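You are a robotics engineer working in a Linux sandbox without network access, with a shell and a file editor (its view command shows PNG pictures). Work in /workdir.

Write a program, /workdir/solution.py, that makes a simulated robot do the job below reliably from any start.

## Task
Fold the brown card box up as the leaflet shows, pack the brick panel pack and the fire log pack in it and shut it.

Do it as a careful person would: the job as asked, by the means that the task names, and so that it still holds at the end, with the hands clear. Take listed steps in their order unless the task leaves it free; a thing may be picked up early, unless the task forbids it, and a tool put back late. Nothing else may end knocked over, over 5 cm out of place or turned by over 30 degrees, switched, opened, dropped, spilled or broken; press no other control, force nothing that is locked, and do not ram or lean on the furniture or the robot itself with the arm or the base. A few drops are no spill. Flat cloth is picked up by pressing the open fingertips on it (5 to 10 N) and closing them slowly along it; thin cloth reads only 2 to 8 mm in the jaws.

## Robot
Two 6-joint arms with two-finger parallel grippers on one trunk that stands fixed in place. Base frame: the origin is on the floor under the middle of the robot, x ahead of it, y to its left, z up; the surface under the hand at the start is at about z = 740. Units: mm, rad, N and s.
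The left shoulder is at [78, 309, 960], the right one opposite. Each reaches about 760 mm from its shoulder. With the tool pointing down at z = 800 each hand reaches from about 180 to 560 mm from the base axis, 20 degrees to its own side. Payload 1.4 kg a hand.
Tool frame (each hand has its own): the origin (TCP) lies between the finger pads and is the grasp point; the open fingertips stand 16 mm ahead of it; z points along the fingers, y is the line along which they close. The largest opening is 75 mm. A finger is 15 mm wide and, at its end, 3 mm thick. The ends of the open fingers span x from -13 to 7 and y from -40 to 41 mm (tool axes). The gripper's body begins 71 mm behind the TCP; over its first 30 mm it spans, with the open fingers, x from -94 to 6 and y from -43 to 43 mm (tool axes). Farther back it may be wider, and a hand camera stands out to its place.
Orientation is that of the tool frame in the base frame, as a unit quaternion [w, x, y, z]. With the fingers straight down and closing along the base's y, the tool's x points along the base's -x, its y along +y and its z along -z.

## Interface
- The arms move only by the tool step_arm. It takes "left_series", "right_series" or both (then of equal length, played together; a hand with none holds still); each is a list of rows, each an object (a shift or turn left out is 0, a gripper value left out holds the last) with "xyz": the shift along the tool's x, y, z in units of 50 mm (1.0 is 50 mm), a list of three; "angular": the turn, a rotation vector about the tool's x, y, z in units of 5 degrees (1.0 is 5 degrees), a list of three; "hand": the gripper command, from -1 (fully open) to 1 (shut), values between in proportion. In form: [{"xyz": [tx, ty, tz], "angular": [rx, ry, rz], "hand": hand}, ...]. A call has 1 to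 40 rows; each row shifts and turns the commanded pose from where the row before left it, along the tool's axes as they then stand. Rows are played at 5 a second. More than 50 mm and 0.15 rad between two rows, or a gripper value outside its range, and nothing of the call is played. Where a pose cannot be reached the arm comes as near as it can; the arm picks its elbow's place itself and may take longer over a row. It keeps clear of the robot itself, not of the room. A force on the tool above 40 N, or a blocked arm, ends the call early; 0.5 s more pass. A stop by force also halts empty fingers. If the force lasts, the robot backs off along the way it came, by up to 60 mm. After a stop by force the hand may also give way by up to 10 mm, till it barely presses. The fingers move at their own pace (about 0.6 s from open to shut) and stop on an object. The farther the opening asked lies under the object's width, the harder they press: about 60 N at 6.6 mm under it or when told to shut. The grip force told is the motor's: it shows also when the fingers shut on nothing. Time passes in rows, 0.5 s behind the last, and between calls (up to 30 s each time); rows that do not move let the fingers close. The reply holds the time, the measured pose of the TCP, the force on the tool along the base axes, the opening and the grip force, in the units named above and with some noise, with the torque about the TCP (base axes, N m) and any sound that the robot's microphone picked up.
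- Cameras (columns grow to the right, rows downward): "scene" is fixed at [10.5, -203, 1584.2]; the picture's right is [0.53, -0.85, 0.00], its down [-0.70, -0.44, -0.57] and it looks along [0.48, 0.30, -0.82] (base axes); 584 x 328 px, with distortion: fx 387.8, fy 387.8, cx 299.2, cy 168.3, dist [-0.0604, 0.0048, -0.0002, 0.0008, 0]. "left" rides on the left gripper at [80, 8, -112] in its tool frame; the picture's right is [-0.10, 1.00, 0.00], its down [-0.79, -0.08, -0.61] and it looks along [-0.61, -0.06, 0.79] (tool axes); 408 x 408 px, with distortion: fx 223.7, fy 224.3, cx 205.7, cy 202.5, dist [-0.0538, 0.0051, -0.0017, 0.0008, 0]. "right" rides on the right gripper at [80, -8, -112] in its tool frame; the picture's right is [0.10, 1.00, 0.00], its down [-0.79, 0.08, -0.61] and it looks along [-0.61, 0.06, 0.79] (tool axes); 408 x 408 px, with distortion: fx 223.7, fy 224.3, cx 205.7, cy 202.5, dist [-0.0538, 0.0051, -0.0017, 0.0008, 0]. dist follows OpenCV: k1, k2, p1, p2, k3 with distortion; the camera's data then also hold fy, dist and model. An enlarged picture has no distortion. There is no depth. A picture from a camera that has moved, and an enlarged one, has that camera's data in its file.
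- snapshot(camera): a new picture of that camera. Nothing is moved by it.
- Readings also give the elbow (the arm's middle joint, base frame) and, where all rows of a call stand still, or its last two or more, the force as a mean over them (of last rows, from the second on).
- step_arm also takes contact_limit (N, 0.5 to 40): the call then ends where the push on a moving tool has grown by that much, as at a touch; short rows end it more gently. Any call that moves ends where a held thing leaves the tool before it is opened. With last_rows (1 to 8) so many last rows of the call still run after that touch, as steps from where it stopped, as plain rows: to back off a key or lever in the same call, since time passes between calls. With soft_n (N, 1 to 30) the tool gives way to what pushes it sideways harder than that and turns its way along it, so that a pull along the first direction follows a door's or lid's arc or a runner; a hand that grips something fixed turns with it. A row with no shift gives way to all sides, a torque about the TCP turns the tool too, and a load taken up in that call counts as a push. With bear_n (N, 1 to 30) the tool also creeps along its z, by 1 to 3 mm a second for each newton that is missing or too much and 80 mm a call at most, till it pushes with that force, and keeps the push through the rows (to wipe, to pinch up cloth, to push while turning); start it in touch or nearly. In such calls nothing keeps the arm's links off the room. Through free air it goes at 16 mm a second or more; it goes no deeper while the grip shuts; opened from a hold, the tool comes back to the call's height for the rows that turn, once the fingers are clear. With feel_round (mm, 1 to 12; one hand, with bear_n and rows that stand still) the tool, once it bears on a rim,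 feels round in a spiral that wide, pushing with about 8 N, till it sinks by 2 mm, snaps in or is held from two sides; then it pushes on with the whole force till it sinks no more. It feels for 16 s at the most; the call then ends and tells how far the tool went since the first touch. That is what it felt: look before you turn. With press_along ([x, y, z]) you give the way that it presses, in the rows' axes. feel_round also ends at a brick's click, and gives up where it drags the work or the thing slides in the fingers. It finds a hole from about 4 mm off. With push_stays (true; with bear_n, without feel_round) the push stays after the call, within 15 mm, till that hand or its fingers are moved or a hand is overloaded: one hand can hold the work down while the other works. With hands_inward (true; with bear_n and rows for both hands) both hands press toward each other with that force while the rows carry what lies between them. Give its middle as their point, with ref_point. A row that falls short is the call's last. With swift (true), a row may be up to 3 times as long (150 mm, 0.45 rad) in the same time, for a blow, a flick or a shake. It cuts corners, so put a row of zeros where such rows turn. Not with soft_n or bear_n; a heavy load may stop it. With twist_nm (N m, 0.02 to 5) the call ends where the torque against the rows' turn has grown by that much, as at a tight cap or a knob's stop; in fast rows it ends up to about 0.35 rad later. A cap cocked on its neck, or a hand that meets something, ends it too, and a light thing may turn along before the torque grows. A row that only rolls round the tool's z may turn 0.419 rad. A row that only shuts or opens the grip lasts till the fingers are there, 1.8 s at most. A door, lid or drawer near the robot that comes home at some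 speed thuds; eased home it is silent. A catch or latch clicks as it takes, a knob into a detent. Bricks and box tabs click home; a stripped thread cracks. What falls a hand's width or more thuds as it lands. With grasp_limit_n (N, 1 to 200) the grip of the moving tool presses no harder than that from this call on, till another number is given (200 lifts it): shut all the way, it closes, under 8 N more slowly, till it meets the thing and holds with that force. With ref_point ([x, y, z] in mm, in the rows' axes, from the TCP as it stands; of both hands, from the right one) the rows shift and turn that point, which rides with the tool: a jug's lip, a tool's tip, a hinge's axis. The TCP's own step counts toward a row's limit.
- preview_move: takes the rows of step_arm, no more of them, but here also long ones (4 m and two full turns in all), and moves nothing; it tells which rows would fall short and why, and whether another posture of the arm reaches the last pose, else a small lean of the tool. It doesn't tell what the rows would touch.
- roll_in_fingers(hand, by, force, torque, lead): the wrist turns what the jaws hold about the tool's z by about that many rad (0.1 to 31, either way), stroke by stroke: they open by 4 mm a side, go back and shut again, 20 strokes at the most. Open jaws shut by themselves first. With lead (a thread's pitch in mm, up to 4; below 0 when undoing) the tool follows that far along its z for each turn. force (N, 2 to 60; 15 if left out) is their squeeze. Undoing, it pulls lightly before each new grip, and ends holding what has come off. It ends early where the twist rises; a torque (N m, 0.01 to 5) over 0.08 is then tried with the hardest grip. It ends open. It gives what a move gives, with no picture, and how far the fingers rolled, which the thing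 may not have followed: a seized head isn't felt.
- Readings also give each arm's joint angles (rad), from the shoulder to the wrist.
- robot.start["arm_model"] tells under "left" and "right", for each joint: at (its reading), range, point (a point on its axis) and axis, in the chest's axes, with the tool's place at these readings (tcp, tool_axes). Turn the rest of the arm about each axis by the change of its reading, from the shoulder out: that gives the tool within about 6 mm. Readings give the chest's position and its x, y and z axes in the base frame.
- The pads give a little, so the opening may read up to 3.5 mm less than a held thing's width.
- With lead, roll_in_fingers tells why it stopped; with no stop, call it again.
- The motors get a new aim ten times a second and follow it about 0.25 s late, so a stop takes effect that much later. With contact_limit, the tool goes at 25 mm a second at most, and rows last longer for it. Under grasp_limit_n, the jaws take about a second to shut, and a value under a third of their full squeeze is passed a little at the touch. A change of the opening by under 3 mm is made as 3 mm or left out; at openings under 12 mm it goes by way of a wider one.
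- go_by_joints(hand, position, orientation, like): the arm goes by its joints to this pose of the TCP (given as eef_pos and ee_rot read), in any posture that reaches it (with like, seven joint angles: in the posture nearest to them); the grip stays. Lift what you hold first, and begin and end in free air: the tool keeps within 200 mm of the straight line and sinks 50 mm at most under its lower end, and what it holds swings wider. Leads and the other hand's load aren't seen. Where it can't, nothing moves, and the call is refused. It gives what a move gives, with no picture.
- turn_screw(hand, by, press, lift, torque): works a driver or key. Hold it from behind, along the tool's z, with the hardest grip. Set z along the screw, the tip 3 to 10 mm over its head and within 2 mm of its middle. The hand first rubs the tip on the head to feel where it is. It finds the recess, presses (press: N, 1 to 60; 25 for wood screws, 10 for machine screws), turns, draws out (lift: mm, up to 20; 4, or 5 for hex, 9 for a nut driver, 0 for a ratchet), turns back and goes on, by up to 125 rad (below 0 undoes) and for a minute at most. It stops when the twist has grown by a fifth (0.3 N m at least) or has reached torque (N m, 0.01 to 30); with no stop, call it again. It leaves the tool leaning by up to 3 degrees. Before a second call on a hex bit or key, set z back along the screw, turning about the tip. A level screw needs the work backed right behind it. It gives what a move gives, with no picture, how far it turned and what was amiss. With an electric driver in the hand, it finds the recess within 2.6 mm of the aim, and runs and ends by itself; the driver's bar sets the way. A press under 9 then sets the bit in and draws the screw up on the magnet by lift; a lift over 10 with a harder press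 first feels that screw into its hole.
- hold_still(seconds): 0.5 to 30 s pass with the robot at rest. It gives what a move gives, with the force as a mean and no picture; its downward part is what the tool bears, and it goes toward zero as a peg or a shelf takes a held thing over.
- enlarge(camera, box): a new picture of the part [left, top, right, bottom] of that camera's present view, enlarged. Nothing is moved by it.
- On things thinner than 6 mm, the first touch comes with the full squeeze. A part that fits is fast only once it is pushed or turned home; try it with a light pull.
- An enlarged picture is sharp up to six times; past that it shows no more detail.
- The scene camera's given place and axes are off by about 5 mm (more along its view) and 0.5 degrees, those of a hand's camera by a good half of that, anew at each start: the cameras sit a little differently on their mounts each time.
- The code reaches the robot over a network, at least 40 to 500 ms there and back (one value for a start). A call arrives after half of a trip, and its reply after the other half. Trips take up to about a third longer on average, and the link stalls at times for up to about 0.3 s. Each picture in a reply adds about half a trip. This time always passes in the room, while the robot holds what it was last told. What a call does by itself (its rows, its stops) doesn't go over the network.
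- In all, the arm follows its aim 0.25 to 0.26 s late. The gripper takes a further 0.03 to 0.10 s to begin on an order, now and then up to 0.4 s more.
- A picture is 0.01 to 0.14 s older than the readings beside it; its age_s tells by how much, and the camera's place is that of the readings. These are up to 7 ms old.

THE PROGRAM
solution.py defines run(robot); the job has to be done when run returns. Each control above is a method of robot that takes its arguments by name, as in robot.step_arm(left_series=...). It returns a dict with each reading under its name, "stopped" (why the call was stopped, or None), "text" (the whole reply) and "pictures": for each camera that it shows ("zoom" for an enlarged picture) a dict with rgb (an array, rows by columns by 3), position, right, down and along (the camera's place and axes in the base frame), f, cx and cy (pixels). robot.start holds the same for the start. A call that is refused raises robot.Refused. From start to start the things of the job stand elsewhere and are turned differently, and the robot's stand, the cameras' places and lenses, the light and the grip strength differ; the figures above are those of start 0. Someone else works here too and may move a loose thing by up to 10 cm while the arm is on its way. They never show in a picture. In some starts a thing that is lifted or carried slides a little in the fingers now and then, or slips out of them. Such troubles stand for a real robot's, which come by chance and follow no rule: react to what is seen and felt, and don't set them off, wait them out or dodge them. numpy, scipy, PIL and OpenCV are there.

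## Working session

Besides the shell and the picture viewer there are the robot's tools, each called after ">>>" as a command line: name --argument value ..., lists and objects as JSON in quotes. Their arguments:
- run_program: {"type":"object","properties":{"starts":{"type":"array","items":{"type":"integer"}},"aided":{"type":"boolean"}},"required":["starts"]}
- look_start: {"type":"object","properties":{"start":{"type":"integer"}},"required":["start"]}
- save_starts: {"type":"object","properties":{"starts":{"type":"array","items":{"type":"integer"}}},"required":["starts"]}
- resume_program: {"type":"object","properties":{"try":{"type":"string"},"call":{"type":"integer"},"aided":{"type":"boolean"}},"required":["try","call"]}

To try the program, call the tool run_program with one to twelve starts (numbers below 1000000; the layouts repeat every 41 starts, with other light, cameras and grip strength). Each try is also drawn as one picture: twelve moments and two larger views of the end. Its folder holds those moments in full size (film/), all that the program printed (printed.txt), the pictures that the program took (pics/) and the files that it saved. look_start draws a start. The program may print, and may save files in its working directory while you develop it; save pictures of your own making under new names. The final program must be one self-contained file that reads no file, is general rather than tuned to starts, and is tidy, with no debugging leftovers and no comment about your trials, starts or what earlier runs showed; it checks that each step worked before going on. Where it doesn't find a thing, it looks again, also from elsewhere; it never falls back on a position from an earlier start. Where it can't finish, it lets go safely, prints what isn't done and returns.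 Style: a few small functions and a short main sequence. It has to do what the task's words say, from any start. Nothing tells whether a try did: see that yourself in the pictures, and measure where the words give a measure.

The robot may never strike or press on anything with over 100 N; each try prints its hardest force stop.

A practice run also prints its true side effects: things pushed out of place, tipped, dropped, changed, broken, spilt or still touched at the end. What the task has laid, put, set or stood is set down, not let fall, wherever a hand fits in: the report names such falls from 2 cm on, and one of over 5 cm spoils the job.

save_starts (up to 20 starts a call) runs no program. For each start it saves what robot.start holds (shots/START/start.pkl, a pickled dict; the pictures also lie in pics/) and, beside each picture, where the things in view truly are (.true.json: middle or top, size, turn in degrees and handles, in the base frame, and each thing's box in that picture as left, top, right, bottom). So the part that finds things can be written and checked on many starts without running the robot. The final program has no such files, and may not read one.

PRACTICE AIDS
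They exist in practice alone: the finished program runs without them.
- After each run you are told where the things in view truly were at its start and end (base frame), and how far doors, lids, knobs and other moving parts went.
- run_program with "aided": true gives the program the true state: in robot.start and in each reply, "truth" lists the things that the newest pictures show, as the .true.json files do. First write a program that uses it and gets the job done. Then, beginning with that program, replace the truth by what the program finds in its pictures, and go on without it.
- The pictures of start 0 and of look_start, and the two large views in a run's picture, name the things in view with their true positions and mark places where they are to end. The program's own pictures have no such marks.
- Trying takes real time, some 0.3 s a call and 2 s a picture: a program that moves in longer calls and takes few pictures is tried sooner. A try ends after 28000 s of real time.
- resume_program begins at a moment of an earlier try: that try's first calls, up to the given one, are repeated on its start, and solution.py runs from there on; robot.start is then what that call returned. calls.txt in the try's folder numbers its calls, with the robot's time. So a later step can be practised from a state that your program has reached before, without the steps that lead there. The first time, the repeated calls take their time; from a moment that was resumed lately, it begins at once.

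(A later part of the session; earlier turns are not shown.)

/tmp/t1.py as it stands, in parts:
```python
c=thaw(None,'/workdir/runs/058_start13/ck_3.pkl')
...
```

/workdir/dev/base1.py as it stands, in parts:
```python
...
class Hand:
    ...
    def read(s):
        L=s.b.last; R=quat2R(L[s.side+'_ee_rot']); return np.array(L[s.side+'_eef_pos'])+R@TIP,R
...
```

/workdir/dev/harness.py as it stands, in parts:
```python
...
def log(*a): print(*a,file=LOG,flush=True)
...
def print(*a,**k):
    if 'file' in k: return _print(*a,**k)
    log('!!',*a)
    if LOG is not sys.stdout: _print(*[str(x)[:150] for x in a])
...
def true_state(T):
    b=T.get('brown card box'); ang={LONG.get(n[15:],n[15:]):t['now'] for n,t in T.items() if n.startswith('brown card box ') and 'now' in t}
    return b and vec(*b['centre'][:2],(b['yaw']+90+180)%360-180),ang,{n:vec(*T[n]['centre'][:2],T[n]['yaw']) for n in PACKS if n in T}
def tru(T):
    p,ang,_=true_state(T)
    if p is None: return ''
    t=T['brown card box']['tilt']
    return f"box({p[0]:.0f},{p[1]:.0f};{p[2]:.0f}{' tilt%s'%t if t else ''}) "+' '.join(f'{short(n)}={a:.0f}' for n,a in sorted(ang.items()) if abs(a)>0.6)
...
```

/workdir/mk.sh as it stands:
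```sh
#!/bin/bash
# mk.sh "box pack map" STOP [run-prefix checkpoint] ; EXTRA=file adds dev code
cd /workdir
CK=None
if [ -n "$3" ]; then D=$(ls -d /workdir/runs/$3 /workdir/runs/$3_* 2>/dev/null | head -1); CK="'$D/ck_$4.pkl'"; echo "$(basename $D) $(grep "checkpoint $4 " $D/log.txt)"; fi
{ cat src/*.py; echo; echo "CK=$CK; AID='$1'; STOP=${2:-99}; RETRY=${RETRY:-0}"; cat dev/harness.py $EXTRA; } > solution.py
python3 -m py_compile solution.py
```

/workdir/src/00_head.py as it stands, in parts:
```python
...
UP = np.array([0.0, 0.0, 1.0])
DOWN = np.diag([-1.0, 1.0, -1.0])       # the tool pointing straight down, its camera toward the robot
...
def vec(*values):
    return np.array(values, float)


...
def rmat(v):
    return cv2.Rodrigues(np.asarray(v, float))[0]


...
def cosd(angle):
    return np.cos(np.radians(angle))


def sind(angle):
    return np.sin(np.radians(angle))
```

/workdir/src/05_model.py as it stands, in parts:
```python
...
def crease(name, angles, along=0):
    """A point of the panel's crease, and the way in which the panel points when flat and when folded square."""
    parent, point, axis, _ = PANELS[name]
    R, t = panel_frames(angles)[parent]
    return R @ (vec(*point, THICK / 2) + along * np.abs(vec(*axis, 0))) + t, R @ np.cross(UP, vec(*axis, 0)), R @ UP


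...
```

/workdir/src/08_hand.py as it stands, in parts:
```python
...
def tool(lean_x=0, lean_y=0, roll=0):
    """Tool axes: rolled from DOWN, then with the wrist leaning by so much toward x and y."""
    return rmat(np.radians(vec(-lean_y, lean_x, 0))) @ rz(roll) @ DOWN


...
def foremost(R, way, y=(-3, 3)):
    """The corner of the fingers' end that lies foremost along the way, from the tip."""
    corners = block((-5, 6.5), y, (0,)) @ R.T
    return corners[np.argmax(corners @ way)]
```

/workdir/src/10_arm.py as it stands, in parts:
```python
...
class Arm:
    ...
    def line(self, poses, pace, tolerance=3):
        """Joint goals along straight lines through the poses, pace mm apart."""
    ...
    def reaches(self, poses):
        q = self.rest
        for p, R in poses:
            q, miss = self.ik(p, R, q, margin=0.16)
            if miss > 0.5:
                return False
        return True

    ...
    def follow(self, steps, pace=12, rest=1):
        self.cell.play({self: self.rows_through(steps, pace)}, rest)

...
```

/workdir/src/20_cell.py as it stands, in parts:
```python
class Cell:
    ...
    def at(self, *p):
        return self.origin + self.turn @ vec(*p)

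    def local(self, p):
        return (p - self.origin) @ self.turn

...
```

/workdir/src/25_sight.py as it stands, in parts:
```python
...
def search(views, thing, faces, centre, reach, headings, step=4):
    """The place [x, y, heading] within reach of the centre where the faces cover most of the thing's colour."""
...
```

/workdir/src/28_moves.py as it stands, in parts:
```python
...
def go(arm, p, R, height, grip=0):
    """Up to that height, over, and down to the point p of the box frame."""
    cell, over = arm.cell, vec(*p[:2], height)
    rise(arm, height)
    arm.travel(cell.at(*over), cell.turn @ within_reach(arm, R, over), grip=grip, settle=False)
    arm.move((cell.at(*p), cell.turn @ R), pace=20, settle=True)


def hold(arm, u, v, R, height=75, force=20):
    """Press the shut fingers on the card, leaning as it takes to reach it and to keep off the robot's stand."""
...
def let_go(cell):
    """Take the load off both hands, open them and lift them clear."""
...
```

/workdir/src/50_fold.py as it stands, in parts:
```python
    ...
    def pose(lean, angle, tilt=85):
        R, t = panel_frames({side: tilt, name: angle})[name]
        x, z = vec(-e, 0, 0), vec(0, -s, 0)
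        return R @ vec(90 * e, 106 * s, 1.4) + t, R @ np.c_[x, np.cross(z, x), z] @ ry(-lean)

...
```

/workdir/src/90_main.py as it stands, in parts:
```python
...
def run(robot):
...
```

```bash
cd /workdir; diff runs/074_start4/solution.py runs/083_start4/solution.py | cut -c1-170 | head -120
```

```text
519a520
>         self.visible = view.values(np.ones_like(view.light), points)
533a535,539
>     def share(self, faces):
>         """The same, as a share of what can be seen of these faces."""
>         within = self.silhouette(faces) > 0
>         return self.match(faces) / self.step ** 2 / max(self.visible[within].sum(), 0.55 * within.sum(), 1)
> 
615,616c621
<     there = placed(faces, place)
<     cell.seen = share = max(chart.match(there) / np.sum(chart.silhouette(there) > 0) / chart.step ** 2 for chart in charts)
---
>     cell.seen = share = max(chart.share(placed(faces, place)) for chart in charts)
1140,1141c1145,1147
< def bring(cell, place):
<     """See to it that the box lies at that place [x, y, heading]."""
---
> def bring(cell, place, loose=()):
>     """See to it that the box lies at that place [x, y, heading]; the loose panels may move meanwhile."""
>     slack = 3 if cell.angles['back'] + cell.angles['lid'] > 40 else 1        # a raised lid is in the way of the hand
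1143c1149
<         if np.linalg.norm((cell.place - place)[:2]) < 15 and abs(cell.heading - place[2]) < 6:
---
>         if np.linalg.norm((cell.place - place)[:2]) < 15 * slack and abs(cell.heading - place[2]) < 6 * slack:
1146c1152
<         look(cell)
---
>         look(cell, loose)
1217c1223
<     cell.angles[name] = sprung_back(last)
---
>     cell.angles[name] = min(90, sprung_back(last))
1224c1230
<     fold_flap(arm, arm.side + ' side', 0, 50.8, lambda lean: tool(0, lean * s), 20, 42, 150, 8)
---
>     fold_flap(arm, arm.side + ' side', 0, 50.8, lambda lean: tool(0, lean * s), 20, 42, 157, 8)
1313c1319,1321
<     for angle, lean, force in ((-8, 24, 4), (8, 22, 6), (24, 19, 7), (40, 16, 7), (52, 13, 7), (60, 11, 5)):
---
>     for u, z, force in ((-35, 60, 3), (-47, 59, 3), (-47, 55, 8), (-47, 52, 14), (-47, 54, 4)):    # crease the top well
>         arm.follow([far_finger(u, z, 24, (u + 71) / cosd(24), force, -80)], pace=6, rest=2)
>     for angle, lean, force in ((8, 22, 4), (24, 19, 7), (40, 16, 7), (52, 13, 7), (60, 11, 5)):
1331c1339
<     then squeeze the double wall and stroke it down till the tabs click home."""
---
>     then squeeze the double wall and lean on it, which drags the inner wall down till the tabs click home."""
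1341,1342c1349,1350
<     for lean, force in ((0, 6), (5, 8), (10, 8), (15, 8), (19, 8)):
<         if cell.clicks == clicks:
---
>     for lean, force in ((0, 8), (5, 12), (10, 15), (14, 18), (17, 21), (17, 25), (0, 8)):
>         if cell.clicks == clicks or lean == 0:
1429,1431c1437,1440
<     right.follow([(vec(-66, 0, 58), None, 0 * UP), (vec(-100, 0, 66), None, 0 * UP), (vec(-100, 0, 105), on_tuck(0, 0, 0)[1], 0 * UP)])
<     left.follow([on_lid(90, 64, 60, 2)], pace=8, rest=2)
<     right.follow([on_tuck(154, 58, 0, gap=12)])
---
>     right.follow([(vec(-59, 0, z), None, -UP * force) for z, force in ((56, 4), (57, 0), (62, 0))], pace=4)
>     right.follow([(vec(u, 0, z), None, 0 * UP) for u, z in ((-108, 68), (-108, 138))])
>     left.follow([on_lid(90, 62, 57, 2)], pace=8, rest=2)
>     right.follow([on_tuck(151, 56, 0, gap=36)])
1433,1434c1442,1443
<     for slope, bend, force, counter in ((154, 62, 0.5, 0), (154, 78, 1.5, 0.5), (154, 92, 2.5, 1.5), (155, 105, 3.5, 2.5), (161, 104, 3.5, 2.5)):
<         p, R, push, _ = on_lid(90, slope - 90, 60, 1.5, 33 - (slope - 154) * 0.8)
---
>     for slope, bend, force, counter in ((151, 58, 0.5, 0), (151, 80, 1.5, 0.5), (151, 98, 2.5, 1.5), (152, 116, 3.5, 2.5), (160, 113, 3.5, 2.5)):
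>         p, R, push, _ = on_lid(90, slope - 90, 57, 1.5, 33 - (slope - 151) * 0.6)
1437c1446
<     left.follow([on_lid(90, 77, 60, 3, 23)], pace=4, rest=2)
---
>     left.follow([on_lid(90, 77, 58, 3, 23)], pace=4, rest=2)
1451c1460
<         bring(cell, cell.places[place])
---
>         bring(cell, cell.places[place], least)
```

```bash
cd /workdir; cat > dev/lifts2.py <<'E'
import sys,re,glob
key=sys.argv[1]
for d in sorted(sum([glob.glob(f'runs/{p}*') for p in sys.argv[2:]],[])):
    L=open(d+'/moves.txt').read().split('\n'); cur=[]
    for l in L:
        w=l.split()
        if len(w)>2 and w[2].startswith('lift<'):
            m=re.search(r' ([LR])\[([^\]]*)\] e\[([^\]]*)\]',l); cur.append((w[0],m.group(1),list(map(float,m.group(2).split())),list(map(float,m.group(3).split())),w[2],l))
        elif cur:
            kind=cur[0][1]+('W' if 'wing' in cur[0][4] else 'S' if 'side' in cur[0][4] else 'x')
            if kind==key:
                s=1 if key[0]=='R' else -1; v0=cur[0][2][1]-cur[0][3][1]+7*s
                g=lambda l:(re.findall(rf' {key}=(-?\d+)',l)+['0'])[0]
                print(d[5:].ljust(12),' '.join(f"({(c[2][1]-v0)*s:.0f},{c[2][2]:.1f})"+(f"={g(c[5])}" if i>3 else '') for i,c in enumerate(cur[:-1])))
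            cur=[]
E
python3 dev/lifts2.py RW 073 074 083; python3 dev/lifts2.py RS 073 074 083;  python3 dev/lifts2.py LW 073 074 083
```

```text
073_start10  (-8,0.8) (-0,2.1) (-1,0.5) (3,3.1) (6,17.6)=18 (14,30.5)=42
073_start17  (-10,1.2) (1,2.1) (-0,1.4) (4,3.8) (7,20.2)=21 (14,32.2)=42 (74,32.3)=48
073_start5   (-8,2.8) (1,3.0) (0,2.5) (4,4.7) (7,20.1)=20 (40,49.2)=86
073_start7   (-9,0.9) (1,2.3) (0,1.8) (5,3.3) (10,16.3)=16 (11,20.9)=23 (15,26.8)=33 (21,34.0)=47
073_start9   (-9,3.0) (1,4.6) (-1,3.0) (5,4.8) (7,13.9)=11 (8,18.4)=18 (7,18.4)=18 (8,21.3)=22 (13,30.6)=38
074_start0   (-8,1.0) (0,1.7) (-1,0.6) (3,2.3) (8,17.4)=18 (15,30.5)=39
074_start13  (-9,1.4) (1,3.2) (-1,1.1) (4,4.4) (10,23.2)=23 (91,54.7)=50
074_start4   (-8,1.2) (0,2.3) (-0,1.0) (3,3.1) (7,15.8)=15 (11,24.8)=28 (48,41.2)=99
074_start8   (-9,2.3) (2,2.7) (-1,1.4) (4,3.3) (7,17.7)=18 (18,35.5)=46
083_start11  (-8,0.8) (-1,2.1) (-2,0.6) (2,2.9) (8,19.0)=20 (20,36.8)=50
083_start12  (-9,2.1) (2,3.0) (-1,2.0) (6,4.7) (10,18.2)=16 (90,52.5)=2
083_start12  (-8,1.9) (1,2.6) (-0,2.0) (6,4.5) (26,41.7)=59
083_start14  (-10,0.4) (2,1.1) (-1,0.0) (5,2.6) (50,31.9)=0
083_start14  (-8,0.5) (3,1.3) (2,0.0) (7,3.2) (50,34.7)=0
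083_start14  (-9,0.2) (4,1.2) (1,0.1) (8,2.5) (56,37.5)=0
083_start14  (-8,0.5) (2,1.8) (1,0.3) (6,3.0) (69,46.9)=3
083_start14  (-9,0.7) (2,1.4) (0,-0.1) (6,3.5) (12,26.2)=32 (70,39.0)=50
083_start15  (-7,1.3) (-3,2.4) (-2,1.7) (4,4.0) (6,14.2)=13 (8,20.3)=21 (10,24.1)=28 (10,24.6)=28 (13,28.8)=36 (16,32.9)=43
083_start16  (-9,0.4) (1,1.2) (-0,0.5) (4,2.4) (7,17.6)=17 (91,50.5)=4
083_start16  (-9,0.4) (2,1.5) (0,-0.0) (5,2.5) (14,27.4)=41 (72,38.4)=55
083_start4   (-8,2.3) (2,2.9) (1,2.4) (5,4.0) (9,22.8)=21 (89,63.0)=4
083_start4   (-8,2.1) (2,3.4) (1,1.8) (5,4.5) (13,27.7)=36 (55,44.3)=110
073_start10  (-9,0.4) (2,1.9) (0,0.7) (4,2.3) (7,17.9)=16 (12,29.8)=31 (26,45.7)=56
073_start17  (-8,1.8) (2,2.8) (1,1.8) (4,3.6) (6,18.6)=16 (14,34.4)=37 (38,54.1)=73
073_start5   (-7,3.0) (1,4.0) (0,3.1) (4,4.1) (6,16.8)=14 (10,26.1)=24 (15,36.6)=38 (28,48.1)=59
073_start7   (-8,1.5) (2,2.2) (0,1.2) (4,2.6) (6,13.0)=11 (8,21.0)=20 (12,29.0)=30 (17,36.6)=41
073_start9   (-8,2.0) (2,3.1) (1,2.7) (5,3.8) (8,19.4)=17 (12,31.6)=32 (26,46.6)=56
074_start0   (-9,1.2) (1,1.8) (0,0.8) (4,2.6) (6,16.6)=15 (10,26.5)=27 (19,39.4)=45
074_start11  (-10,1.3) (0,1.8) (-1,1.2) (3,2.6) (31,24.1)=0
074_start11  (-9,1.3) (9,2.7) (5,2.0) (12,3.6) (15,19.4)=17 (19,29.7)=30 (25,38.3)=42
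074_start13  (-10,1.1) (1,2.6) (-0,1.2) (3,3.0) (9,17.8)=14 (13,28.8)=27 (19,36.5)=40
074_start4   (-9,1.4) (1,1.6) (0,1.3) (4,3.3) (7,18.9)=17 (13,32.4)=34 (23,44.5)=53
074_start8   (-9,1.2) (1,2.0) (0,1.3) (4,3.1) (41,29.8)=0
074_start8   (-8,1.3) (8,2.8) (4,1.4) (11,3.7) (14,19.5)=18 (19,32.0)=34 (29,43.7)=51
083_start11  (-9,1.7) (0,2.0) (-2,1.4) (3,3.2) (24,22.6)=0
083_start11  (-8,1.6) (6,2.7) (3,2.1) (9,3.2) (11,17.6)=16 (15,26.6)=27 (21,35.3)=38 (28,45.0)=53
083_start12  (-9,1.1) (2,2.1) (1,1.3) (5,3.5) (55,40.4)=0
083_start12  (-7,1.5) (8,3.1) (4,2.3) (10,4.1) (14,20.2)=17 (22,35.3)=37 (40,50.6)=67
083_start14  (-9,0.8) (2,2.0) (1,1.0) (5,2.8) (31,24.3)=0
083_start14  (-8,0.9) (6,2.2) (4,1.0) (9,3.0) (13,22.2)=21 (23,38.0)=43
083_start15  (-8,2.3) (2,3.2) (-0,2.6) (4,3.7) (6,13.0)=10 (7,17.9)=15 (9,23.8)=22 (12,30.6)=31 (16,37.2)=40 (23,43.5)=51
083_start16  (-8,-0.2) (2,0.6) (2,0.0) (5,2.0) (48,36.3)=0
083_start16  (-10,-0.0) (5,1.0) (2,0.3) (7,2.5) (10,19.1)=19 (15,29.8)=32 (24,41.7)=50
083_start4   (-7,2.0) (1,2.0) (1,1.6) (4,3.2) (42,31.7)=0
083_start4   (-9,1.3) (6,2.7) (3,1.6) (9,3.6) (11,17.2)=14 (15,27.4)=28 (23,39.2)=43
073_start10  (-8,3.7) (2,4.3) (0,3.7) (5,5.1) (28,35.6)=10
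073_start17  (-9,2.9) (1,4.5) (-0,3.3) (3,4.2) (7,19.6)=20 (14,33.0)=40 (58,46.3)=112
073_start5   (-8,1.4) (1,2.1) (0,0.9) (4,3.1) (6,14.8)=15 (11,26.3)=31 (20,36.2)=52
073_start7   (-8,0.3) (1,2.2) (0,0.7) (4,1.8) (5,13.5)=14 (7,14.5)=15 (18,35.5)=49
073_start9   (-9,2.6) (0,3.4) (0,2.8) (4,4.0) (8,20.5)=21 (18,34.9)=45
074_start0   (-8,1.2) (2,2.4) (1,1.0) (5,3.7) (7,12.3)=8 (7,12.8)=9 (10,19.9)=19 (15,28.5)=35 (19,36.1)=48
074_start13  (-6,1.1) (2,2.0) (1,0.9) (6,2.7) (10,15.2)=15 (16,20.1)=22 (20,30.3)=38
074_start4   (-8,2.7) (2,2.8) (0,2.8) (5,4.6) (9,23.4)=26 (78,40.3)=8
074_start4   (-8,2.6) (3,3.7) (2,2.4) (6,4.2) (14,26.4)=38 (49,45.1)=99
074_start8   (-8,0.7) (2,2.2) (-0,0.8) (5,3.1) (6,16.6)=15 (9,23.4)=25 (16,34.0)=43
083_start11  (-9,-1.8) (3,-0.7) (1,-1.0) (6,0.0) (8,11.7)=15 (10,17.8)=24 (16,27.7)=39 (19,32.1)=47
083_start12  (-8,2.2) (0,3.1) (0,1.4) (3,4.0) (4,15.9)=12 (6,19.9)=18 (9,25.1)=26 (61,39.7)=12
083_start14  (-8,2.3) (0,2.6) (-0,1.9) (3,3.6) (6,16.7)=17 (9,24.1)=28 (11,26.5)=34 (18,36.2)=51
083_start15  (-9,2.2) (2,2.8) (2,2.2) (5,3.5) (10,24.2)=26 (50,49.3)=97
083_start16  (-7,1.4) (1,2.0) (1,1.0) (4,2.7) (6,13.2)=12 (10,16.7)=16 (12,19.8)=20 (16,28.3)=34 (27,40.6)=58
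083_start4   (-8,2.2) (-0,3.0) (-0,1.6) (3,3.6) (5,19.2)=21 (15,35.2)=46
```

```bash
cd /workdir; cat > dev/xlift.py <<'E'
def lift(arm, name, along, length, squeeze=11, force=3.8, tilt=0, enough=42):
    cell = arm.cell; V=VAR
    squeeze=V.get('sq',squeeze); force=V.get('f',force)
    hinge, out, _ = crease(name, cell.angles, along)
    ahead = np.cross(out, UP) * np.sign(np.cross(out, UP) @ cell.turn[0])
    def radial(angle):
        return out * cosd(angle) + UP * sind(angle)
    for tilt in range(tilt, 30, 2):
        R = rmat(np.cross(UP, V.get('lean',7) * out - tilt * ahead) * np.pi / 180) @ cell.turn.T @ DOWN
        R = rmat(np.cross(ahead, out) * np.radians(min(tilt, 8))) @ R
        if arm.reaches([(cell.at(*hinge + length * radial(a) - 20 * out + 16 * ahead), cell.turn @ R) for a in (0, 60)]):
            break
    edge = vec(*hinge[:2], 0.4) + out * length - foremost(R, -UP, (20 * np.sign(R[:, 1] @ out),))
    go(arm, edge + 7 * out + 5 * UP, R, 85, grip=40)
    arm.follow([(edge + 7 * out, None, -UP * down) for down in (1, 5)], pace=3, rest=2)
    edge[2] = cell.local(arm.pose()[0])[2]; tr=[]
    def mark():
        p=cell.local(arm.pose()[0])-edge; tr.append(f"({-p@out:.0f},{p[2]:.1f})={true_state(cell.robot.T)[1].get(name,0):.0f}")
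    for inward, down in V.get('pre',((4, 3), (2, 6), (squeeze, 6))):
        arm.follow([(edge, None, -out * inward - UP * down)], pace=2, rest=2); mark()
    centre, angle = cell.local(arm.pose()[0]) - length * out, 0
    for i in range(9):
        push = force * radial(angle + 90) - (squeeze if angle < 30 else min(squeeze, 8)) * radial(angle)
        n=V.get('n',1) if i==0 else V.get('m',1)
        before=-6*UP-squeeze*out if i==0 else last
        arm.follow([(edge + length * (radial(angle + 12*(k if i==0 else 1)) - out), None, before+(push-before)*k) for k in np.arange(1,n+1)/n], pace=50); mark(); last=push
        p = cell.local(arm.pose()[0]) - centre
        if np.hypot(p[2], p @ out) < length - 10:
            break
        before, angle = angle, max(angle, np.degrees(np.arctan2(p[2], p @ out)))
        force *= 1.15 if angle < before + 7 else 1
        if angle > enough:
            break
    p = arm.pose()[0]
    arm.run(arm.line([(p, None), (p + cell.turn @ (18 * out + 12 * UP), None)], 12, tolerance=np.inf))
    got=true_state(cell.robot.T)[1].get(name,0)
    log('LIFT',name,V,'tilt',tilt,*tr,'->',f'{got:.0f}',tru(cell.robot.T).split()[0]); return got
def experiment(c):
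    global VAR
    arm=c.right; s=-1
    if WHAT=='wing': hold(arm.other, 185, -40 * s, tool(-12, -17 * s), 85); a=('right wing',182,42.3)
    else: hold(arm.other, 0, -32 * s, tool(-12, -14 * s)); a=('right side',0,50.8)
    for VAR in VARS:
        if lift(arm,*a)>8: break
    let_go(c)
E
cat > xl.sh <<'E'
#!/bin/bash
# xl.sh run ck what "VARS"
cd /workdir; { cat dev/xlift.py; echo "WHAT='$3'; VARS=$4"; } > /tmp/xl.py; EXTRA=/tmp/xl.py ./mk.sh "" 99 $1 $2
E
chmod +x xl.sh; ./xl.sh 083_start14 12 wing "[{}, {'n':4}, {'pre':((4,3),(2,6),(11,10))}, {'sq':14}, {'lean':14},{'f':2.5}]"
```

```text
083_start14 == checkpoint 12 call 605 1197s
```

>>> resume_program --try "083_start14" --call 605 --aided true

```text
start 14: the program ran to its end; ended at 1364 s after 97 calls; force stops 0; side effects: none; picture: runs/084_start14/film.png
truly, at the start (base frame, mm): brown card box middle [404.0, 96.0, 741.0], turned -101.0 degrees; brick panel pack middle [444.0, -140.0, 748.0], turned 90.0 degrees; brown card box inside top [405.0, 96.0, 743.0], turned -101.0 degrees; fire log pack middle [669.0, -101.0, 748.0], turned -167.0 degrees; brown card box front wall middle [315.0, 113.0, 741.0], turned to -0.0 degrees (shut 90.0, open 0.0); brown card box wall top middle [287.0, 119.0, 741.0], turned to -0.0 degrees (shut 90.0, open 0.0); brown card box inner wall middle [259.0, 124.0, 741.0], turned to -0.0 degrees (shut 90.0, open 0.0); brown card box right front ear middle [296.0, 13.0, 741.0], turned to -0.0 degrees (shut 90.0, open 0.0); brown card box left front ear middle [335.0, 213.0, 741.0], turned to -0.0 degrees (shut 90.0, open 0.0); brown card box right side middle [384.0, -4.0, 741.0], turned to -0.0 degrees (shut 90.0, open 0.0); brown card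 box left side middle [423.0, 196.0, 741.0], turned to -0.0 degrees (shut 90.0, open 0.0); brown card box back wall middle [492.0, 79.0, 741.0], turned to -0.0 degrees (shut 90.0, open 0.0); brown card box right back ear middle [472.0, -21.0, 741.0], turned to 0.0 degrees (shut 90.0, open 0.0); brass tie rod middle [555.0, -258.0, 836.0], turned 90.0 degrees; brown card box left back ear middle [511.0, 179.0, 741.0], turned to 0.0 degrees (shut 90.0, open 0.0); brown card box lid middle [575.0, 62.0, 741.0], turned to -0.0 degrees (shut 90.0, open 0.0)
truly, at the end (base frame, mm): brown card box middle [312.0, 28.0, 742.0], turned -88.0 degrees; brick panel pack middle [326.0, -432.0, 748.0], turned 41.0 degrees; brown card box inside top [314.0, 28.0, 743.0], turned -88.0 degrees; fire log pack middle [313.0, -337.0, 748.0], turned 165.0 degrees; brown card box right lid wing middle [493.0, -54.0, 748.0], turned to 21.2 degrees (shut 90.0, open 0.0); brown card box lid middle [486.0, 35.0, 741.0], turned to 0.0 degrees (shut 90.0, open 0.0); brown card box left lid wing middle [485.0, 126.0, 742.0], turned to 0.5 degrees (shut 90.0, open 0.0); brown card box right back ear middle [372.0, -18.0, 767.0], turned to 94.6 degrees (shut 90.0, open 0.0); brown card box left back ear middle [368.0, 78.0, 767.0], turned to 95.4 degrees (shut 90.0, open 0.0); brown card box lid flap middle [566.0, 38.0, 742.0], turned to 0.4 degrees (shut 90.0, open 0.0); brown card box back wall middle [402.0, 31.0, 742.0], turned to -0.0 degrees (shut 90.0, open 0.0); brown card box right side middle [315.0, -49.0, 767.0], turned to 89.5 degrees (shut 90.0, open 0.0); brass tie rod middle [555.0, -258.0, 836.0], turned 90.0 degrees; brown card box left side middle [309.0, 104.0, 767.0],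 turned to 89.7 degrees (shut 90.0, open 0.0); brown card box right front ear middle [253.0, -22.0, 767.0], turned to 89.6 degrees (shut 90.0, open 0.0); brown card box wall top middle [251.0, 25.0, 793.0], turned to 90.6 degrees (shut 90.0, open 0.0)
truly, parts that move: brown card box front wall turns from 90 (shut) to 0 (open) degrees: -0 at the start, -0.1 to 90.5 on the way, 89.4 at the end; brown card box wall top turns from 90 (shut) to 0 (open) degrees: -0 at the start, -0 to 98.4 on the way, 90.6 at the end; brown card box inner wall turns from 90 (shut) to 0 (open) degrees: -0 at the start, -0 to 101.7 on the way, 88.6 at the end; brown card box right front ear turns from 90 (shut) to 0 (open) degrees: -0 at the start, -30.5 to 150.3 on the way, 89.6 at the end; brown card box left front ear turns from 90 (shut) to 0 (open) degrees: -0 at the start, -43.2 to 149 on the way, 89.6 at the end; brown card box right side turns from 90 (shut) to 0 (open) degrees: -0 at the start, -0 to 147.4 on the way, 89.5 at the end; brown card box left side turns from 90 (shut) to 0 (open) degrees: -0 at the start, -0 to 150.7 on the way, 89.7 at the end; brown card box back wall turns from 90 (shut) to 0 (open) degrees: -0 at the start, -1.8 to 2.2 on the way, -0 at the end
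```

```bash
cd /workdir; grep -hE 'LIFT|Error|Failed' runs/084*/log.txt
```

```text
LIFT right wing {} tilt 2 (2,0.8)=-0 (0,-0.7)=-0 (5,1.9)=0 (81,48.6)=0 -> 0 box(310,27;1)
LIFT right wing {'n': 4} tilt 2 (4,0.8)=0 (1,0.5)=-0 (7,2.5)=0 (63,37.4)=0 -> 0 box(310,27;1)
LIFT right wing {'pre': ((4, 3), (2, 6), (11, 10))} tilt 2 (4,1.2)=-0 (1,-0.5)=-0 (7,0.4)=0 (45,28.3)=0 -> 0 box(310,26;1)
LIFT right wing {'sq': 14} tilt 2 (4,1.9)=0 (3,0.6)=0 (9,2.5)=0 (84,50.1)=0 -> 0 box(311,27;2)
LIFT right wing {'lean': 14} tilt 0 (8,1.6)=0 (5,0.2)=0 (11,2.6)=0 (13,19.3)=21 (77,50.6)=4 -> 4 box(311,27;2)
LIFT right wing {'f': 2.5} tilt 2 (8,1.8)=4 (5,0.5)=4 (11,2.4)=4 (13,15.4)=20 (20,27.5)=39 (21,27.8)=42 (22,29.3)=43 (23,30.2)=46 -> 21 box(311,27;2)
```

```bash
cd /workdir; ./xl.sh 083_start14 12 wing "[{'sq':7,'f':2.5}, {'sq':5,'f':2}, {'f':2.5},{'lean':12,'f':2.5}]"
```

```text
083_start14 == checkpoint 12 call 605 1197s
```

>>> resume_program --try "083_start14" --call 605 --aided true

```text
start 14: the program ran to its end; ended at 1313 s after 72 calls; force stops 0; side effects: none; picture: runs/085_start14/film.png
truly, at the start (base frame, mm): brown card box middle [404.0, 96.0, 741.0], turned -101.0 degrees; brick panel pack middle [444.0, -140.0, 748.0], turned 90.0 degrees; brown card box inside top [405.0, 96.0, 743.0], turned -101.0 degrees; fire log pack middle [669.0, -101.0, 748.0], turned -167.0 degrees; brown card box front wall middle [315.0, 113.0, 741.0], turned to -0.0 degrees (shut 90.0, open 0.0); brown card box wall top middle [287.0, 119.0, 741.0], turned to -0.0 degrees (shut 90.0, open 0.0); brown card box inner wall middle [259.0, 124.0, 741.0], turned to -0.0 degrees (shut 90.0, open 0.0); brown card box right front ear middle [296.0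, 13.0, 741.0], turned to -0.0 degrees (shut 90.0, open 0.0); brown card box left front ear middle [335.0, 213.0, 741.0], turned to -0.0 degrees (shut 90.0, open 0.0); brown card box right side middle [384.0, -4.0, 741.0], turned to -0.0 degrees (shut 90.0, open 0.0); brown card box left side middle [423.0, 196.0, 741.0], turned to -0.0 degrees (shut 90.0, open 0.0); brown card box back wall middle [492.0, 79.0, 741.0], turned to -0.0 degrees (shut 90.0, open 0.0); brown card box right back ear middle [472.0, -21.0, 741.0], turned to 0.0 degrees (shut 90.0, open 0.0); brass tie rod middle [555.0, -258.0, 836.0], turned 90.0 degrees; brown card box left back ear middle [511.0, 179.0, 741.0], turned to 0.0 degrees (shut 90.0, open 0.0); brown card box lid middle [575.0, 62.0, 741.0], turned to -0.0 degrees (shut 90.0, open 0.0)
truly, at the end (base frame, mm): brown card box middle [310.0, 28.0, 742.0], turned -89.0 degrees; brick panel pack middle [326.0, -432.0, 748.0], turned 41.0 degrees; brown card box inside top [312.0, 28.0, 743.0], turned -89.0 degrees; fire log pack middle [313.0, -337.0, 748.0], turned 165.0 degrees; brown card box right lid wing middle [488.0, -57.0, 753.0], turned to 39.0 degrees (shut 90.0, open 0.0); brown card box lid middle [484.0, 30.0, 742.0], turned to 0.0 degrees (shut 90.0, open 0.0); brown card box right back ear middle [369.0, -19.0, 767.0], turned to 94.7 degrees (shut 90.0, open 0.0); brown card box back wall middle [400.0, 29.0, 742.0], turned to -0.0 degrees (shut 90.0, open 0.0); brown card box left lid wing middle [486.0, 121.0, 742.0], turned to 0.5 degrees (shut 90.0, open 0.0); brown card box lid flap middle [564.0, 31.0, 742.0], turned to 0.3 degrees (shut 90.0, open 0.0); brown card box left back ear middle [367.0, 77.0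, 767.0], turned to 95.4 degrees (shut 90.0, open 0.0); brown card box right side middle [311.0, -48.0, 767.0], turned to 89.5 degrees (shut 90.0, open 0.0); brown card box left side middle [309.0, 105.0, 767.0], turned to 89.7 degrees (shut 90.0, open 0.0); brass tie rod middle [555.0, -258.0, 836.0], turned 90.0 degrees; brown card box wall top middle [249.0, 28.0, 792.0], turned to 90.6 degrees (shut 90.0, open 0.0); brown card box inner wall middle [253.0, 28.0, 767.0], turned to 88.6 degrees (shut 90.0, open 0.0)
truly, parts that move: brown card box front wall turns from 90 (shut) to 0 (open) degrees: -0 at the start, -0 to 89.4 on the way, 89.4 at the end; brown card box wall top turns from 90 (shut) to 0 (open) degrees: -0 at the start, -0 to 90.6 on the way, 90.6 at the end; brown card box inner wall turns from 90 (shut) to 0 (open) degrees: -0 at the start, -0 to 88.6 on the way, 88.6 at the end; brown card box right front ear turns from 90 (shut) to 0 (open) degrees: -0 at the start, -0 to -0 on the way, -0 at the end; brown card box left front ear turns from 90 (shut) to 0 (open) degrees: -0 at the start, -0 to -0 on the way, -0 at the end; brown card box right side turns from 90 (shut) to 0 (open) degrees: -0 at the start, -0 to 89.5 on the way, 89.5 at the end; brown card box left side turns from 90 (shut) to 0 (open) degrees: -0 at the start, -0 to 89.7 on the way, 89.7 at the end; brown card box back wall turns from 90 (shut) to 0 (open) degrees: -0 at the start, -0.1 to -0 on the way, -0 at the end
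```

```bash
cd /workdir; grep -hE 'LIFT|Error|Failed' runs/085*/log.txt
```

```text
LIFT right wing {'sq': 7, 'f': 2.5} tilt 2 (2,0.8)=0 (-0,0.3)=-0 (3,1.9)=0 (4,9.5)=8 (4,13.0)=13 (54,33.4)=0 -> 0 box(309,26;0)
LIFT right wing {'sq': 5, 'f': 2} tilt 2 (2,0.6)=0 (1,-0.3)=0 (2,1.5)=0 (2,6.9)=6 (3,8.1)=7 (3,9.9)=9 (38,29.8)=0 -> 0 box(309,26;0)
LIFT right wing {'f': 2.5} tilt 2 (2,0.9)=-0 (0,-0.7)=-0 (5,1.7)=0 (6,9.4)=9 (7,12.2)=13 (9,14.6)=17 (9,15.1)=18 (83,44.9)=6 -> 5 box(309,27;0)
LIFT right wing {'lean': 12, 'f': 2.5} tilt 0 (5,2.0)=5 (1,0.8)=5 (7,2.8)=5 (9,17.1)=23 (18,29.2)=44 (38,28.5)=76 -> 39 box(309,27;0)
```

```bash
cd /workdir; ./xl.sh 083_start14 12 wing "[{'lean':20,'f':3.2}]*3"
```

```text
083_start14 == checkpoint 12 call 605 1197s
```

>>> resume_program --try "083_start14" --call 605 --aided true

```text
start 14: the program ran to its end; ended at 1277 s after 45 calls; force stops 0; side effects: none; picture: runs/086_start14/film.png
truly, at the start (base frame, mm): brown card box middle [404.0, 96.0, 741.0], turned -101.0 degrees; brick panel pack middle [444.0, -140.0, 748.0], turned 90.0 degrees; brown card box inside top [405.0, 96.0, 743.0], turned -101.0 degrees; fire log pack middle [669.0, -101.0, 748.0], turned -167.0 degrees; brown card box front wall middle [315.0, 113.0, 741.0], turned to -0.0 degrees (shut 90.0, open 0.0); brown card box wall top middle [287.0, 119.0, 741.0], turned to -0.0 degrees (shut 90.0, open 0.0); brown card box inner wall middle [259.0, 124.0, 741.0], turned to -0.0 degrees (shut 90.0, open 0.0); brown card box right front ear middle [296.0, 13.0, 741.0], turned to -0.0 degrees (shut 90.0, open 0.0); brown card box left front ear middle [335.0, 213.0, 741.0], turned to -0.0 degrees (shut 90.0, open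 0.0); brown card box right side middle [384.0, -4.0, 741.0], turned to -0.0 degrees (shut 90.0, open 0.0); brown card box left side middle [423.0, 196.0, 741.0], turned to -0.0 degrees (shut 90.0, open 0.0); brown card box back wall middle [492.0, 79.0, 741.0], turned to -0.0 degrees (shut 90.0, open 0.0); brown card box right back ear middle [472.0, -21.0, 741.0], turned to 0.0 degrees (shut 90.0, open 0.0); brass tie rod middle [555.0, -258.0, 836.0], turned 90.0 degrees; brown card box left back ear middle [511.0, 179.0, 741.0], turned to 0.0 degrees (shut 90.0, open 0.0); brown card box lid middle [575.0, 62.0, 741.0], turned to -0.0 degrees (shut 90.0, open 0.0)
truly, at the end (base frame, mm): brown card box middle [311.0, 27.0, 742.0], turned -89.0 degrees; brick panel pack middle [326.0, -432.0, 748.0], turned 41.0 degrees; brown card box inside top [313.0, 27.0, 743.0], turned -89.0 degrees; fire log pack middle [313.0, -337.0, 748.0], turned 165.0 degrees; brown card box right lid wing middle [490.0, -60.0, 742.0], turned to 0.1 degrees (shut 90.0, open 0.0); brown card box lid middle [485.0, 31.0, 741.0], turned to 0.0 degrees (shut 90.0, open 0.0); brown card box left lid wing middle [486.0, 122.0, 742.0], turned to 0.5 degrees (shut 90.0, open 0.0); brown card box left back ear middle [368.0, 77.0, 767.0], turned to 95.4 degrees (shut 90.0, open 0.0); brown card box right back ear middle [370.0, -20.0, 767.0], turned to 94.7 degrees (shut 90.0, open 0.0); brown card box lid flap middle [565.0, 33.0, 742.0], turned to 0.3 degrees (shut 90.0, open 0.0); brown card box back wall middle [401.0, 29.0, 742.0], turned to -0.0 degrees (shut 90.0, open 0.0); brown card box left side middle [309.0, 104.0, 767.0], turned to 89.7 degrees (shut 90.0, open 0.0); brown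 card box right side middle [313.0, -49.0, 767.0], turned to 89.5 degrees (shut 90.0, open 0.0); brass tie rod middle [555.0, -258.0, 836.0], turned 90.0 degrees; brown card box wall top middle [250.0, 26.0, 792.0], turned to 90.6 degrees (shut 90.0, open 0.0); brown card box inner wall middle [254.0, 26.0, 767.0], turned to 88.6 degrees (shut 90.0, open 0.0)
truly, parts that move: brown card box front wall turns from 90 (shut) to 0 (open) degrees: -0 at the start, -0 to 89.4 on the way, 89.4 at the end; brown card box wall top turns from 90 (shut) to 0 (open) degrees: -0 at the start, -0 to 90.6 on the way, 90.6 at the end; brown card box inner wall turns from 90 (shut) to 0 (open) degrees: -0 at the start, -0 to 88.6 on the way, 88.6 at the end; brown card box right front ear turns from 90 (shut) to 0 (open) degrees: -0 at the start, -0 to -0 on the way, -0 at the end; brown card box left front ear turns from 90 (shut) to 0 (open) degrees: -0 at the start, -0 to -0 on the way, -0 at the end; brown card box right side turns from 90 (shut) to 0 (open) degrees: -0 at the start, -0 to 89.5 on the way, 89.5 at the end; brown card box left side turns from 90 (shut) to 0 (open) degrees: -0 at the start, -0 to 89.7 on the way, 89.7 at the end; brown card box back wall turns from 90 (shut) to 0 (open) degrees: -0 at the start, -0.1 to -0 on the way, -0 at the end
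```

```bash
cd /workdir; grep -hE 'LIFT|Error|Failed' runs/086*/log.txt; ./xl.sh 083_start14 12 wing "[{'lean':13,'f':3.2}]*3"
```

```text
LIFT right wing {'lean': 20, 'f': 3.2} tilt 0 (2,2.1)=-0 (1,0.4)=-0 (4,3.0)=0 (55,40.7)=0 -> 0 box(309,26;0)
LIFT right wing {'lean': 20, 'f': 3.2} tilt 0 (2,2.1)=0 (1,-0.0)=-0 (5,4.1)=0 (71,49.6)=0 -> 0 box(310,26;1)
LIFT right wing {'lean': 20, 'f': 3.2} tilt 0 (4,2.4)=-0 (1,0.4)=-0 (6,3.1)=0 (57,38.3)=0 -> 0 box(310,26;1)
083_start14 == checkpoint 12 call 605 1197s
```

>>> resume_program --try "083_start14" --call 605 --aided true

```text
start 14: the program ran to its end; ended at 1267 s after 41 calls; force stops 0; side effects: none; picture: runs/087_start14/film.png
truly, at the start (base frame, mm): brown card box middle [404.0, 96.0, 741.0], turned -101.0 degrees; brick panel pack middle [444.0, -140.0, 748.0], turned 90.0 degrees; brown card box inside top [405.0, 96.0, 743.0], turned -101.0 degrees; fire log pack middle [669.0, -101.0, 748.0], turned -167.0 degrees; brown card box front wall middle [315.0, 113.0, 741.0], turned to -0.0 degrees (shut 90.0, open 0.0); brown card box wall top middle [287.0, 119.0, 741.0], turned to -0.0 degrees (shut 90.0, open 0.0); brown card box inner wall middle [259.0, 124.0, 741.0], turned to -0.0 degrees (shut 90.0, open 0.0); brown card box right front ear middle [296.0, 13.0, 741.0], turned to -0.0 degrees (shut 90.0, open 0.0); brown card box left front ear middle [335.0, 213.0, 741.0], turned to -0.0 degrees (shut 90.0, open 0.0); brown card box right side middle [384.0, -4.0, 741.0], turned to -0.0 degrees (shut 90.0, open 0.0); brown card box left side middle [423.0, 196.0, 741.0], turned to -0.0 degrees (shut 90.0, open 0.0); brown card box back wall middle [492.0, 79.0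, 741.0], turned to -0.0 degrees (shut 90.0, open 0.0); brown card box right back ear middle [472.0, -21.0, 741.0], turned to 0.0 degrees (shut 90.0, open 0.0); brass tie rod middle [555.0, -258.0, 836.0], turned 90.0 degrees; brown card box left back ear middle [511.0, 179.0, 741.0], turned to 0.0 degrees (shut 90.0, open 0.0); brown card box lid middle [575.0, 62.0, 741.0], turned to -0.0 degrees (shut 90.0, open 0.0)
truly, at the end (base frame, mm): brown card box middle [311.0, 27.0, 742.0], turned -89.0 degrees; brick panel pack middle [326.0, -432.0, 748.0], turned 41.0 degrees; brown card box inside top [313.0, 27.0, 743.0], turned -89.0 degrees; fire log pack middle [313.0, -337.0, 748.0], turned 165.0 degrees; brown card box right lid wing middle [490.0, -52.0, 756.0], turned to 50.3 degrees (shut 90.0, open 0.0); brown card box lid middle [485.0, 32.0, 741.0], turned to 0.0 degrees (shut 90.0, open 0.0); brown card box right back ear middle [370.0, -19.0, 767.0], turned to 94.7 degrees (shut 90.0, open 0.0); brown card box left lid wing middle [486.0, 123.0, 742.0], turned to 0.5 degrees (shut 90.0, open 0.0); brown card box back wall middle [401.0, 30.0, 742.0], turned to -0.0 degrees (shut 90.0, open 0.0); brown card box left back ear middle [368.0, 77.0, 767.0], turned to 95.4 degrees (shut 90.0, open 0.0); brown card box lid flap middle [565.0, 34.0, 742.0], turned to 0.1 degrees (shut 90.0, open 0.0); brown card box right side middle [313.0, -49.0, 767.0], turned to 89.5 degrees (shut 90.0, open 0.0); brown card box left side middle [309.0, 104.0, 767.0], turned to 89.7 degrees (shut 90.0, open 0.0); brass tie rod middle [555.0, -258.0, 836.0], turned 90.0 degrees; brown card box wall top middle [250.0, 26.0, 792.0], turned to 90.6 degrees (shut 90.0, open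 0.0); brown card box inner wall middle [254.0, 26.0, 767.0], turned to 88.6 degrees (shut 90.0, open 0.0)
truly, parts that move: brown card box front wall turns from 90 (shut) to 0 (open) degrees: -0 at the start, -0 to 89.4 on the way, 89.4 at the end; brown card box wall top turns from 90 (shut) to 0 (open) degrees: -0 at the start, -0 to 90.6 on the way, 90.6 at the end; brown card box inner wall turns from 90 (shut) to 0 (open) degrees: -0 at the start, -0 to 88.6 on the way, 88.6 at the end; brown card box right front ear turns from 90 (shut) to 0 (open) degrees: -0 at the start, -0 to -0 on the way, -0 at the end; brown card box left front ear turns from 90 (shut) to 0 (open) degrees: -0 at the start, -0 to -0 on the way, -0 at the end; brown card box right side turns from 90 (shut) to 0 (open) degrees: -0 at the start, -0 to 89.5 on the way, 89.5 at the end; brown card box left side turns from 90 (shut) to 0 (open) degrees: -0 at the start, -0 to 89.7 on the way, 89.7 at the end; brown card box back wall turns from 90 (shut) to 0 (open) degrees: -0 at the start, -0.1 to -0 on the way, -0 at the end
```

```bash
cd /workdir; grep -hE 'LIFT|Error|Failed' runs/087*/log.txt; grep "checkpoint 1 " runs/083_start{4,11,12,14,16}/log.txt
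```

```text
LIFT right wing {'lean': 13, 'f': 3.2} tilt 0 (1,0.6)=0 (0,-0.6)=0 (5,2.1)=0 (10,15.1)=15 (76,40.6)=4 -> 4 box(310,26;1)
LIFT right wing {'lean': 13, 'f': 3.2} tilt 0 (6,1.7)=4 (3,-0.4)=4 (8,2.8)=4 (14,22.8)=31 (52,40.4)=101 -> 50 box(310,26;1)
runs/083_start4/log.txt:== checkpoint 1 call 254 486s
runs/083_start11/log.txt:== checkpoint 1 call 232 396s
runs/083_start12/log.txt:== checkpoint 1 call 223 444s
runs/083_start14/log.txt:== checkpoint 1 call 237 438s
runs/083_start16/log.txt:== checkpoint 1 call 222 406s
```

```bash
cd /workdir; ./xl.sh 083_start16 1 side "[{'lean':11,'f':3.0}]*3"
```

```text
083_start16 == checkpoint 1 call 222 406s
```

>>> resume_program --try "083_start16" --call 222 --aided true

```text
start 16: the program ran to its end; ended at 441 s after 23 calls; force stops 0; side effects: none; picture: runs/088_start16/film.png
truly, at the start (base frame, mm): brown card box middle [451.0, 217.0, 741.0], turned -86.0 degrees; brick panel pack middle [535.0, -29.0, 748.0], turned 166.0 degrees; brown card box inside top [453.0, 217.0, 743.0], turned -86.0 degrees; fire log pack middle [683.0, 38.0, 748.0], turned 38.0 degrees; brown card box inner wall middle [304.0, 208.0, 741.0], turned to -0.0 degrees (shut 90.0, open 0.0); brown card box wall top middle [333.0, 209.0, 741.0], turned to -0.0 degrees (shut 90.0, open 0.0); brown card box front wall middle [361.0, 211.0, 741.0], turned to -0.0 degrees (shut 90.0, open 0.0); brown card box left front ear middle [355.0, 313.0, 741.0], turned to -0.0 degrees (shut 90.0, open 0.0); brown card box left side middle [445.0, 319.0, 741.0], turned to -0.0 degrees (shut 90.0, open 0.0); brown card box right front ear middle [368.0, 109.0, 741.0], turned to -0.0 degrees (shut 90.0, open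 0.0); stair tread middle [483.0, -592.0, 773.0], turned -94.0 degrees; stair tread middle [483.0, -270.0, 773.0], turned 96.0 degrees; stair floor board middle [575.0, -430.0, 771.0], turned -90.0 degrees; brown card box right side middle [458.0, 115.0, 741.0], turned to -0.0 degrees (shut 90.0, open 0.0); stair tread middle [546.0, -268.0, 773.0], turned 95.0 degrees; brown card box back wall middle [541.0, 223.0, 741.0], turned to -0.0 degrees (shut 90.0, open 0.0)
truly, at the end (base frame, mm): brown card box middle [395.0, 69.0, 742.0], turned -90.0 degrees; brick panel pack middle [319.0, -381.0, 748.0], turned 117.0 degrees; brown card box inside top [397.0, 69.0, 743.0], turned -90.0 degrees; fire log pack middle [336.0, -291.0, 748.0], turned 7.0 degrees; brown card box right side middle [395.0, -32.0, 749.0], turned to 17.9 degrees (shut 90.0, open 0.0); brown card box left side middle [395.0, 171.0, 742.0], turned to 0.0 degrees (shut 90.0, open 0.0); brass tie rod middle [505.0, -158.0, 836.0], turned 90.0 degrees; brown card box right front ear middle [305.0, -32.0, 749.0], turned to 0.0 degrees (shut 90.0, open 0.0); brown card box right back ear middle [484.0, -32.0, 749.0], turned to 0.0 degrees (shut 90.0, open 0.0); brown card box front wall middle [305.0, 68.0, 742.0], turned to 0.0 degrees (shut 90.0, open 0.0); brown card box left front ear middle [305.0, 170.0, 742.0], turned to 0.1 degrees (shut 90.0, open 0.0); brown card box back wall middle [485.0, 69.0, 742.0], turned to -0.0 degrees (shut 90.0, open 0.0); brown card box wall top middle [276.0, 68.0, 742.0], turned to -0.0 degrees (shut 90.0, open 0.0); brown card box left back ear middle [484.0, 171.0, 742.0], turned to 0.1 degrees (shut 90.0, open 0.0); brown card box inner wall middle [248.0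, 68.0, 742.0], turned to 0.0 degrees (shut 90.0, open 0.0); brown card box right lid wing middle [572.0, -22.0, 742.0], turned to 0.0 degrees (shut 90.0, open 0.0)
truly, parts that move: brown card box inner wall turns from 90 (shut) to 0 (open) degrees: -0 at the start, -0 to -0 on the way, 0 at the end; brown card box wall top turns from 90 (shut) to 0 (open) degrees: -0 at the start, -0 to -0 on the way, -0 at the end; brown card box front wall turns from 90 (shut) to 0 (open) degrees: -0 at the start, -0 to -0 on the way, 0 at the end; brown card box left front ear turns from 90 (shut) to 0 (open) degrees: -0 at the start, -0 to 0.1 on the way, 0.1 at the end; brown card box left side turns from 90 (shut) to 0 (open) degrees: -0 at the start, -0 to -0 on the way, 0 at the end; brown card box right front ear turns from 90 (shut) to 0 (open) degrees: -0 at the start, -0 to -0 on the way, 0 at the end; brown card box right side turns from 90 (shut) to 0 (open) degrees: -0 at the start, -0 to 42.1 on the way, 17.9 at the end; brown card box back wall turns from 90 (shut) to 0 (open) degrees: -0 at the start, -0 to -0 on the way, -0 at the end
```

```bash
cd /workdir; grep -hE 'LIFT|Error|Failed' runs/088*/log.txt; ./xl.sh 083_start12 1 side "[{'lean':11,'f':3.0}]*3"
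```

```text
LIFT right side {'lean': 11, 'f': 3.0} tilt 0 (2,0.5)=-0 (0,0.0)=-0 (4,2.2)=0 (7,15.8)=14 (9,24.4)=25 (18,36.9)=42 -> 18 box(394,67;0)
083_start12 == checkpoint 1 call 223 444s
```

>>> resume_program --try "083_start12" --call 223 --aided true

```text
start 12: the program ran to its end; ended at 485 s after 23 calls; force stops 0; side effects: none; picture: runs/089_start12/film.png
truly, at the start (base frame, mm): brown card box middle [431.0, 138.0, 741.0], turned -92.0 degrees; brick panel pack middle [534.0, -63.0, 748.0], turned -72.0 degrees; brown card box inside top [433.0, 138.0, 743.0], turned -92.0 degrees; fire log pack middle [677.0, -37.0, 748.0], turned 92.0 degrees; brown card box front wall middle [341.0, 141.0, 741.0], turned to -0.0 degrees (shut 90.0, open 0.0); brown card box wall top middle [313.0, 142.0, 741.0], turned to -0.0 degrees (shut 90.0, open 0.0); brown card box left front ear middle [345.0, 243.0, 741.0], turned to -0.0 degrees (shut 90.0, open 0.0); brown card box inner wall middle [284.0, 144.0, 741.0], turned to -0.0 degrees (shut 90.0, open 0.0); brown card box left side middle [435.0, 240.0, 741.0], turned to -0.0 degrees (shut 90.0, open 0.0); brown card box right front ear middle [337.0, 39.0, 741.0], turned to -0.0 degrees (shut 90.0, open 0.0); brown card box right side middle [427.0, 36.0, 741.0], turned to -0.0 degrees (shut 90.0, open 0.0); brown card box back wall middle [521.0, 134.0, 741.0], turned to -0.0 degrees (shut 90.0, open 0.0); brown card box left back ear middle [524.0, 236.0, 741.0], turned to 0.0 degrees (shut 90.0, open 0.0); stair tread middle [483.0, -643.0, 773.0], turned -94.0 degrees; stair tread middle [482.0, -320.0, 773.0], turned 96.0 degrees; brown card box right back ear middle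 [516.0, 32.0, 741.0], turned to 0.0 degrees (shut 90.0, open 0.0)
truly, at the end (base frame, mm): brown card box middle [398.0, 71.0, 742.0], turned -91.0 degrees; brick panel pack middle [317.0, -380.0, 748.0], turned -116.0 degrees; brown card box inside top [400.0, 71.0, 743.0], turned -91.0 degrees; fire log pack middle [319.0, -282.0, 748.0], turned 73.0 degrees; brown card box right side middle [396.0, -29.0, 752.0], turned to 23.9 degrees (shut 90.0, open 0.0); brown card box left side middle [400.0, 173.0, 742.0], turned to 0.0 degrees (shut 90.0, open 0.0); brown card box right back ear middle [485.0, -31.0, 752.0], turned to 0.0 degrees (shut 90.0, open 0.0); brown card box front wall middle [308.0, 73.0, 742.0], turned to 0.0 degrees (shut 90.0, open 0.0); brown card box right front ear middle [306.0, -27.0, 752.0], turned to 0.0 degrees (shut 90.0, open 0.0); brown card box left front ear middle [310.0, 175.0, 742.0], turned to 0.0 degrees (shut 90.0, open 0.0); brown card box wall top middle [279.0, 73.0, 742.0], turned to -0.0 degrees (shut 90.0, open 0.0); brown card box back wall middle [488.0, 69.0, 742.0], turned to 0.0 degrees (shut 90.0, open 0.0); brown card box left back ear middle [489.0, 171.0, 742.0], turned to 0.1 degrees (shut 90.0, open 0.0); brown card box inner wall middle [251.0, 74.0, 742.0], turned to -0.0 degrees (shut 90.0, open 0.0); brown card box right lid wing middle [573.0, -23.0, 742.0], turned to 0.0 degrees (shut 90.0, open 0.0); brass tie rod middle [505.0, -209.0, 836.0], turned 90.0 degrees
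truly, parts that move: brown card box front wall turns from 90 (shut) to 0 (open) degrees: -0 at the start, -0 to -0 on the way, 0 at the end; brown card box wall top turns from 90 (shut) to 0 (open) degrees: -0 at the start, -0 to -0 on the way, -0 at the end; brown card box left front ear turns from 90 (shut) to 0 (open) degrees: -0 at the start, -0 to -0 on the way, 0 at the end; brown card box inner wall turns from 90 (shut) to 0 (open) degrees: -0 at the start, -0 to -0 on the way, -0 at the end; brown card box left side turns from 90 (shut) to 0 (open) degrees: -0 at the start, -0 to -0 on the way, 0 at the end; brown card box right front ear turns from 90 (shut) to 0 (open) degrees: -0 at the start, -0 to -0 on the way, 0 at the end; brown card box right side turns from 90 (shut) to 0 (open) degrees: -0 at the start, -0 to 37.8 on the way, 23.9 at the end; brown card box back wall turns from 90 (shut) to 0 (open) degrees: -0 at the start, -0 to -0 on the way, 0 at the end
```

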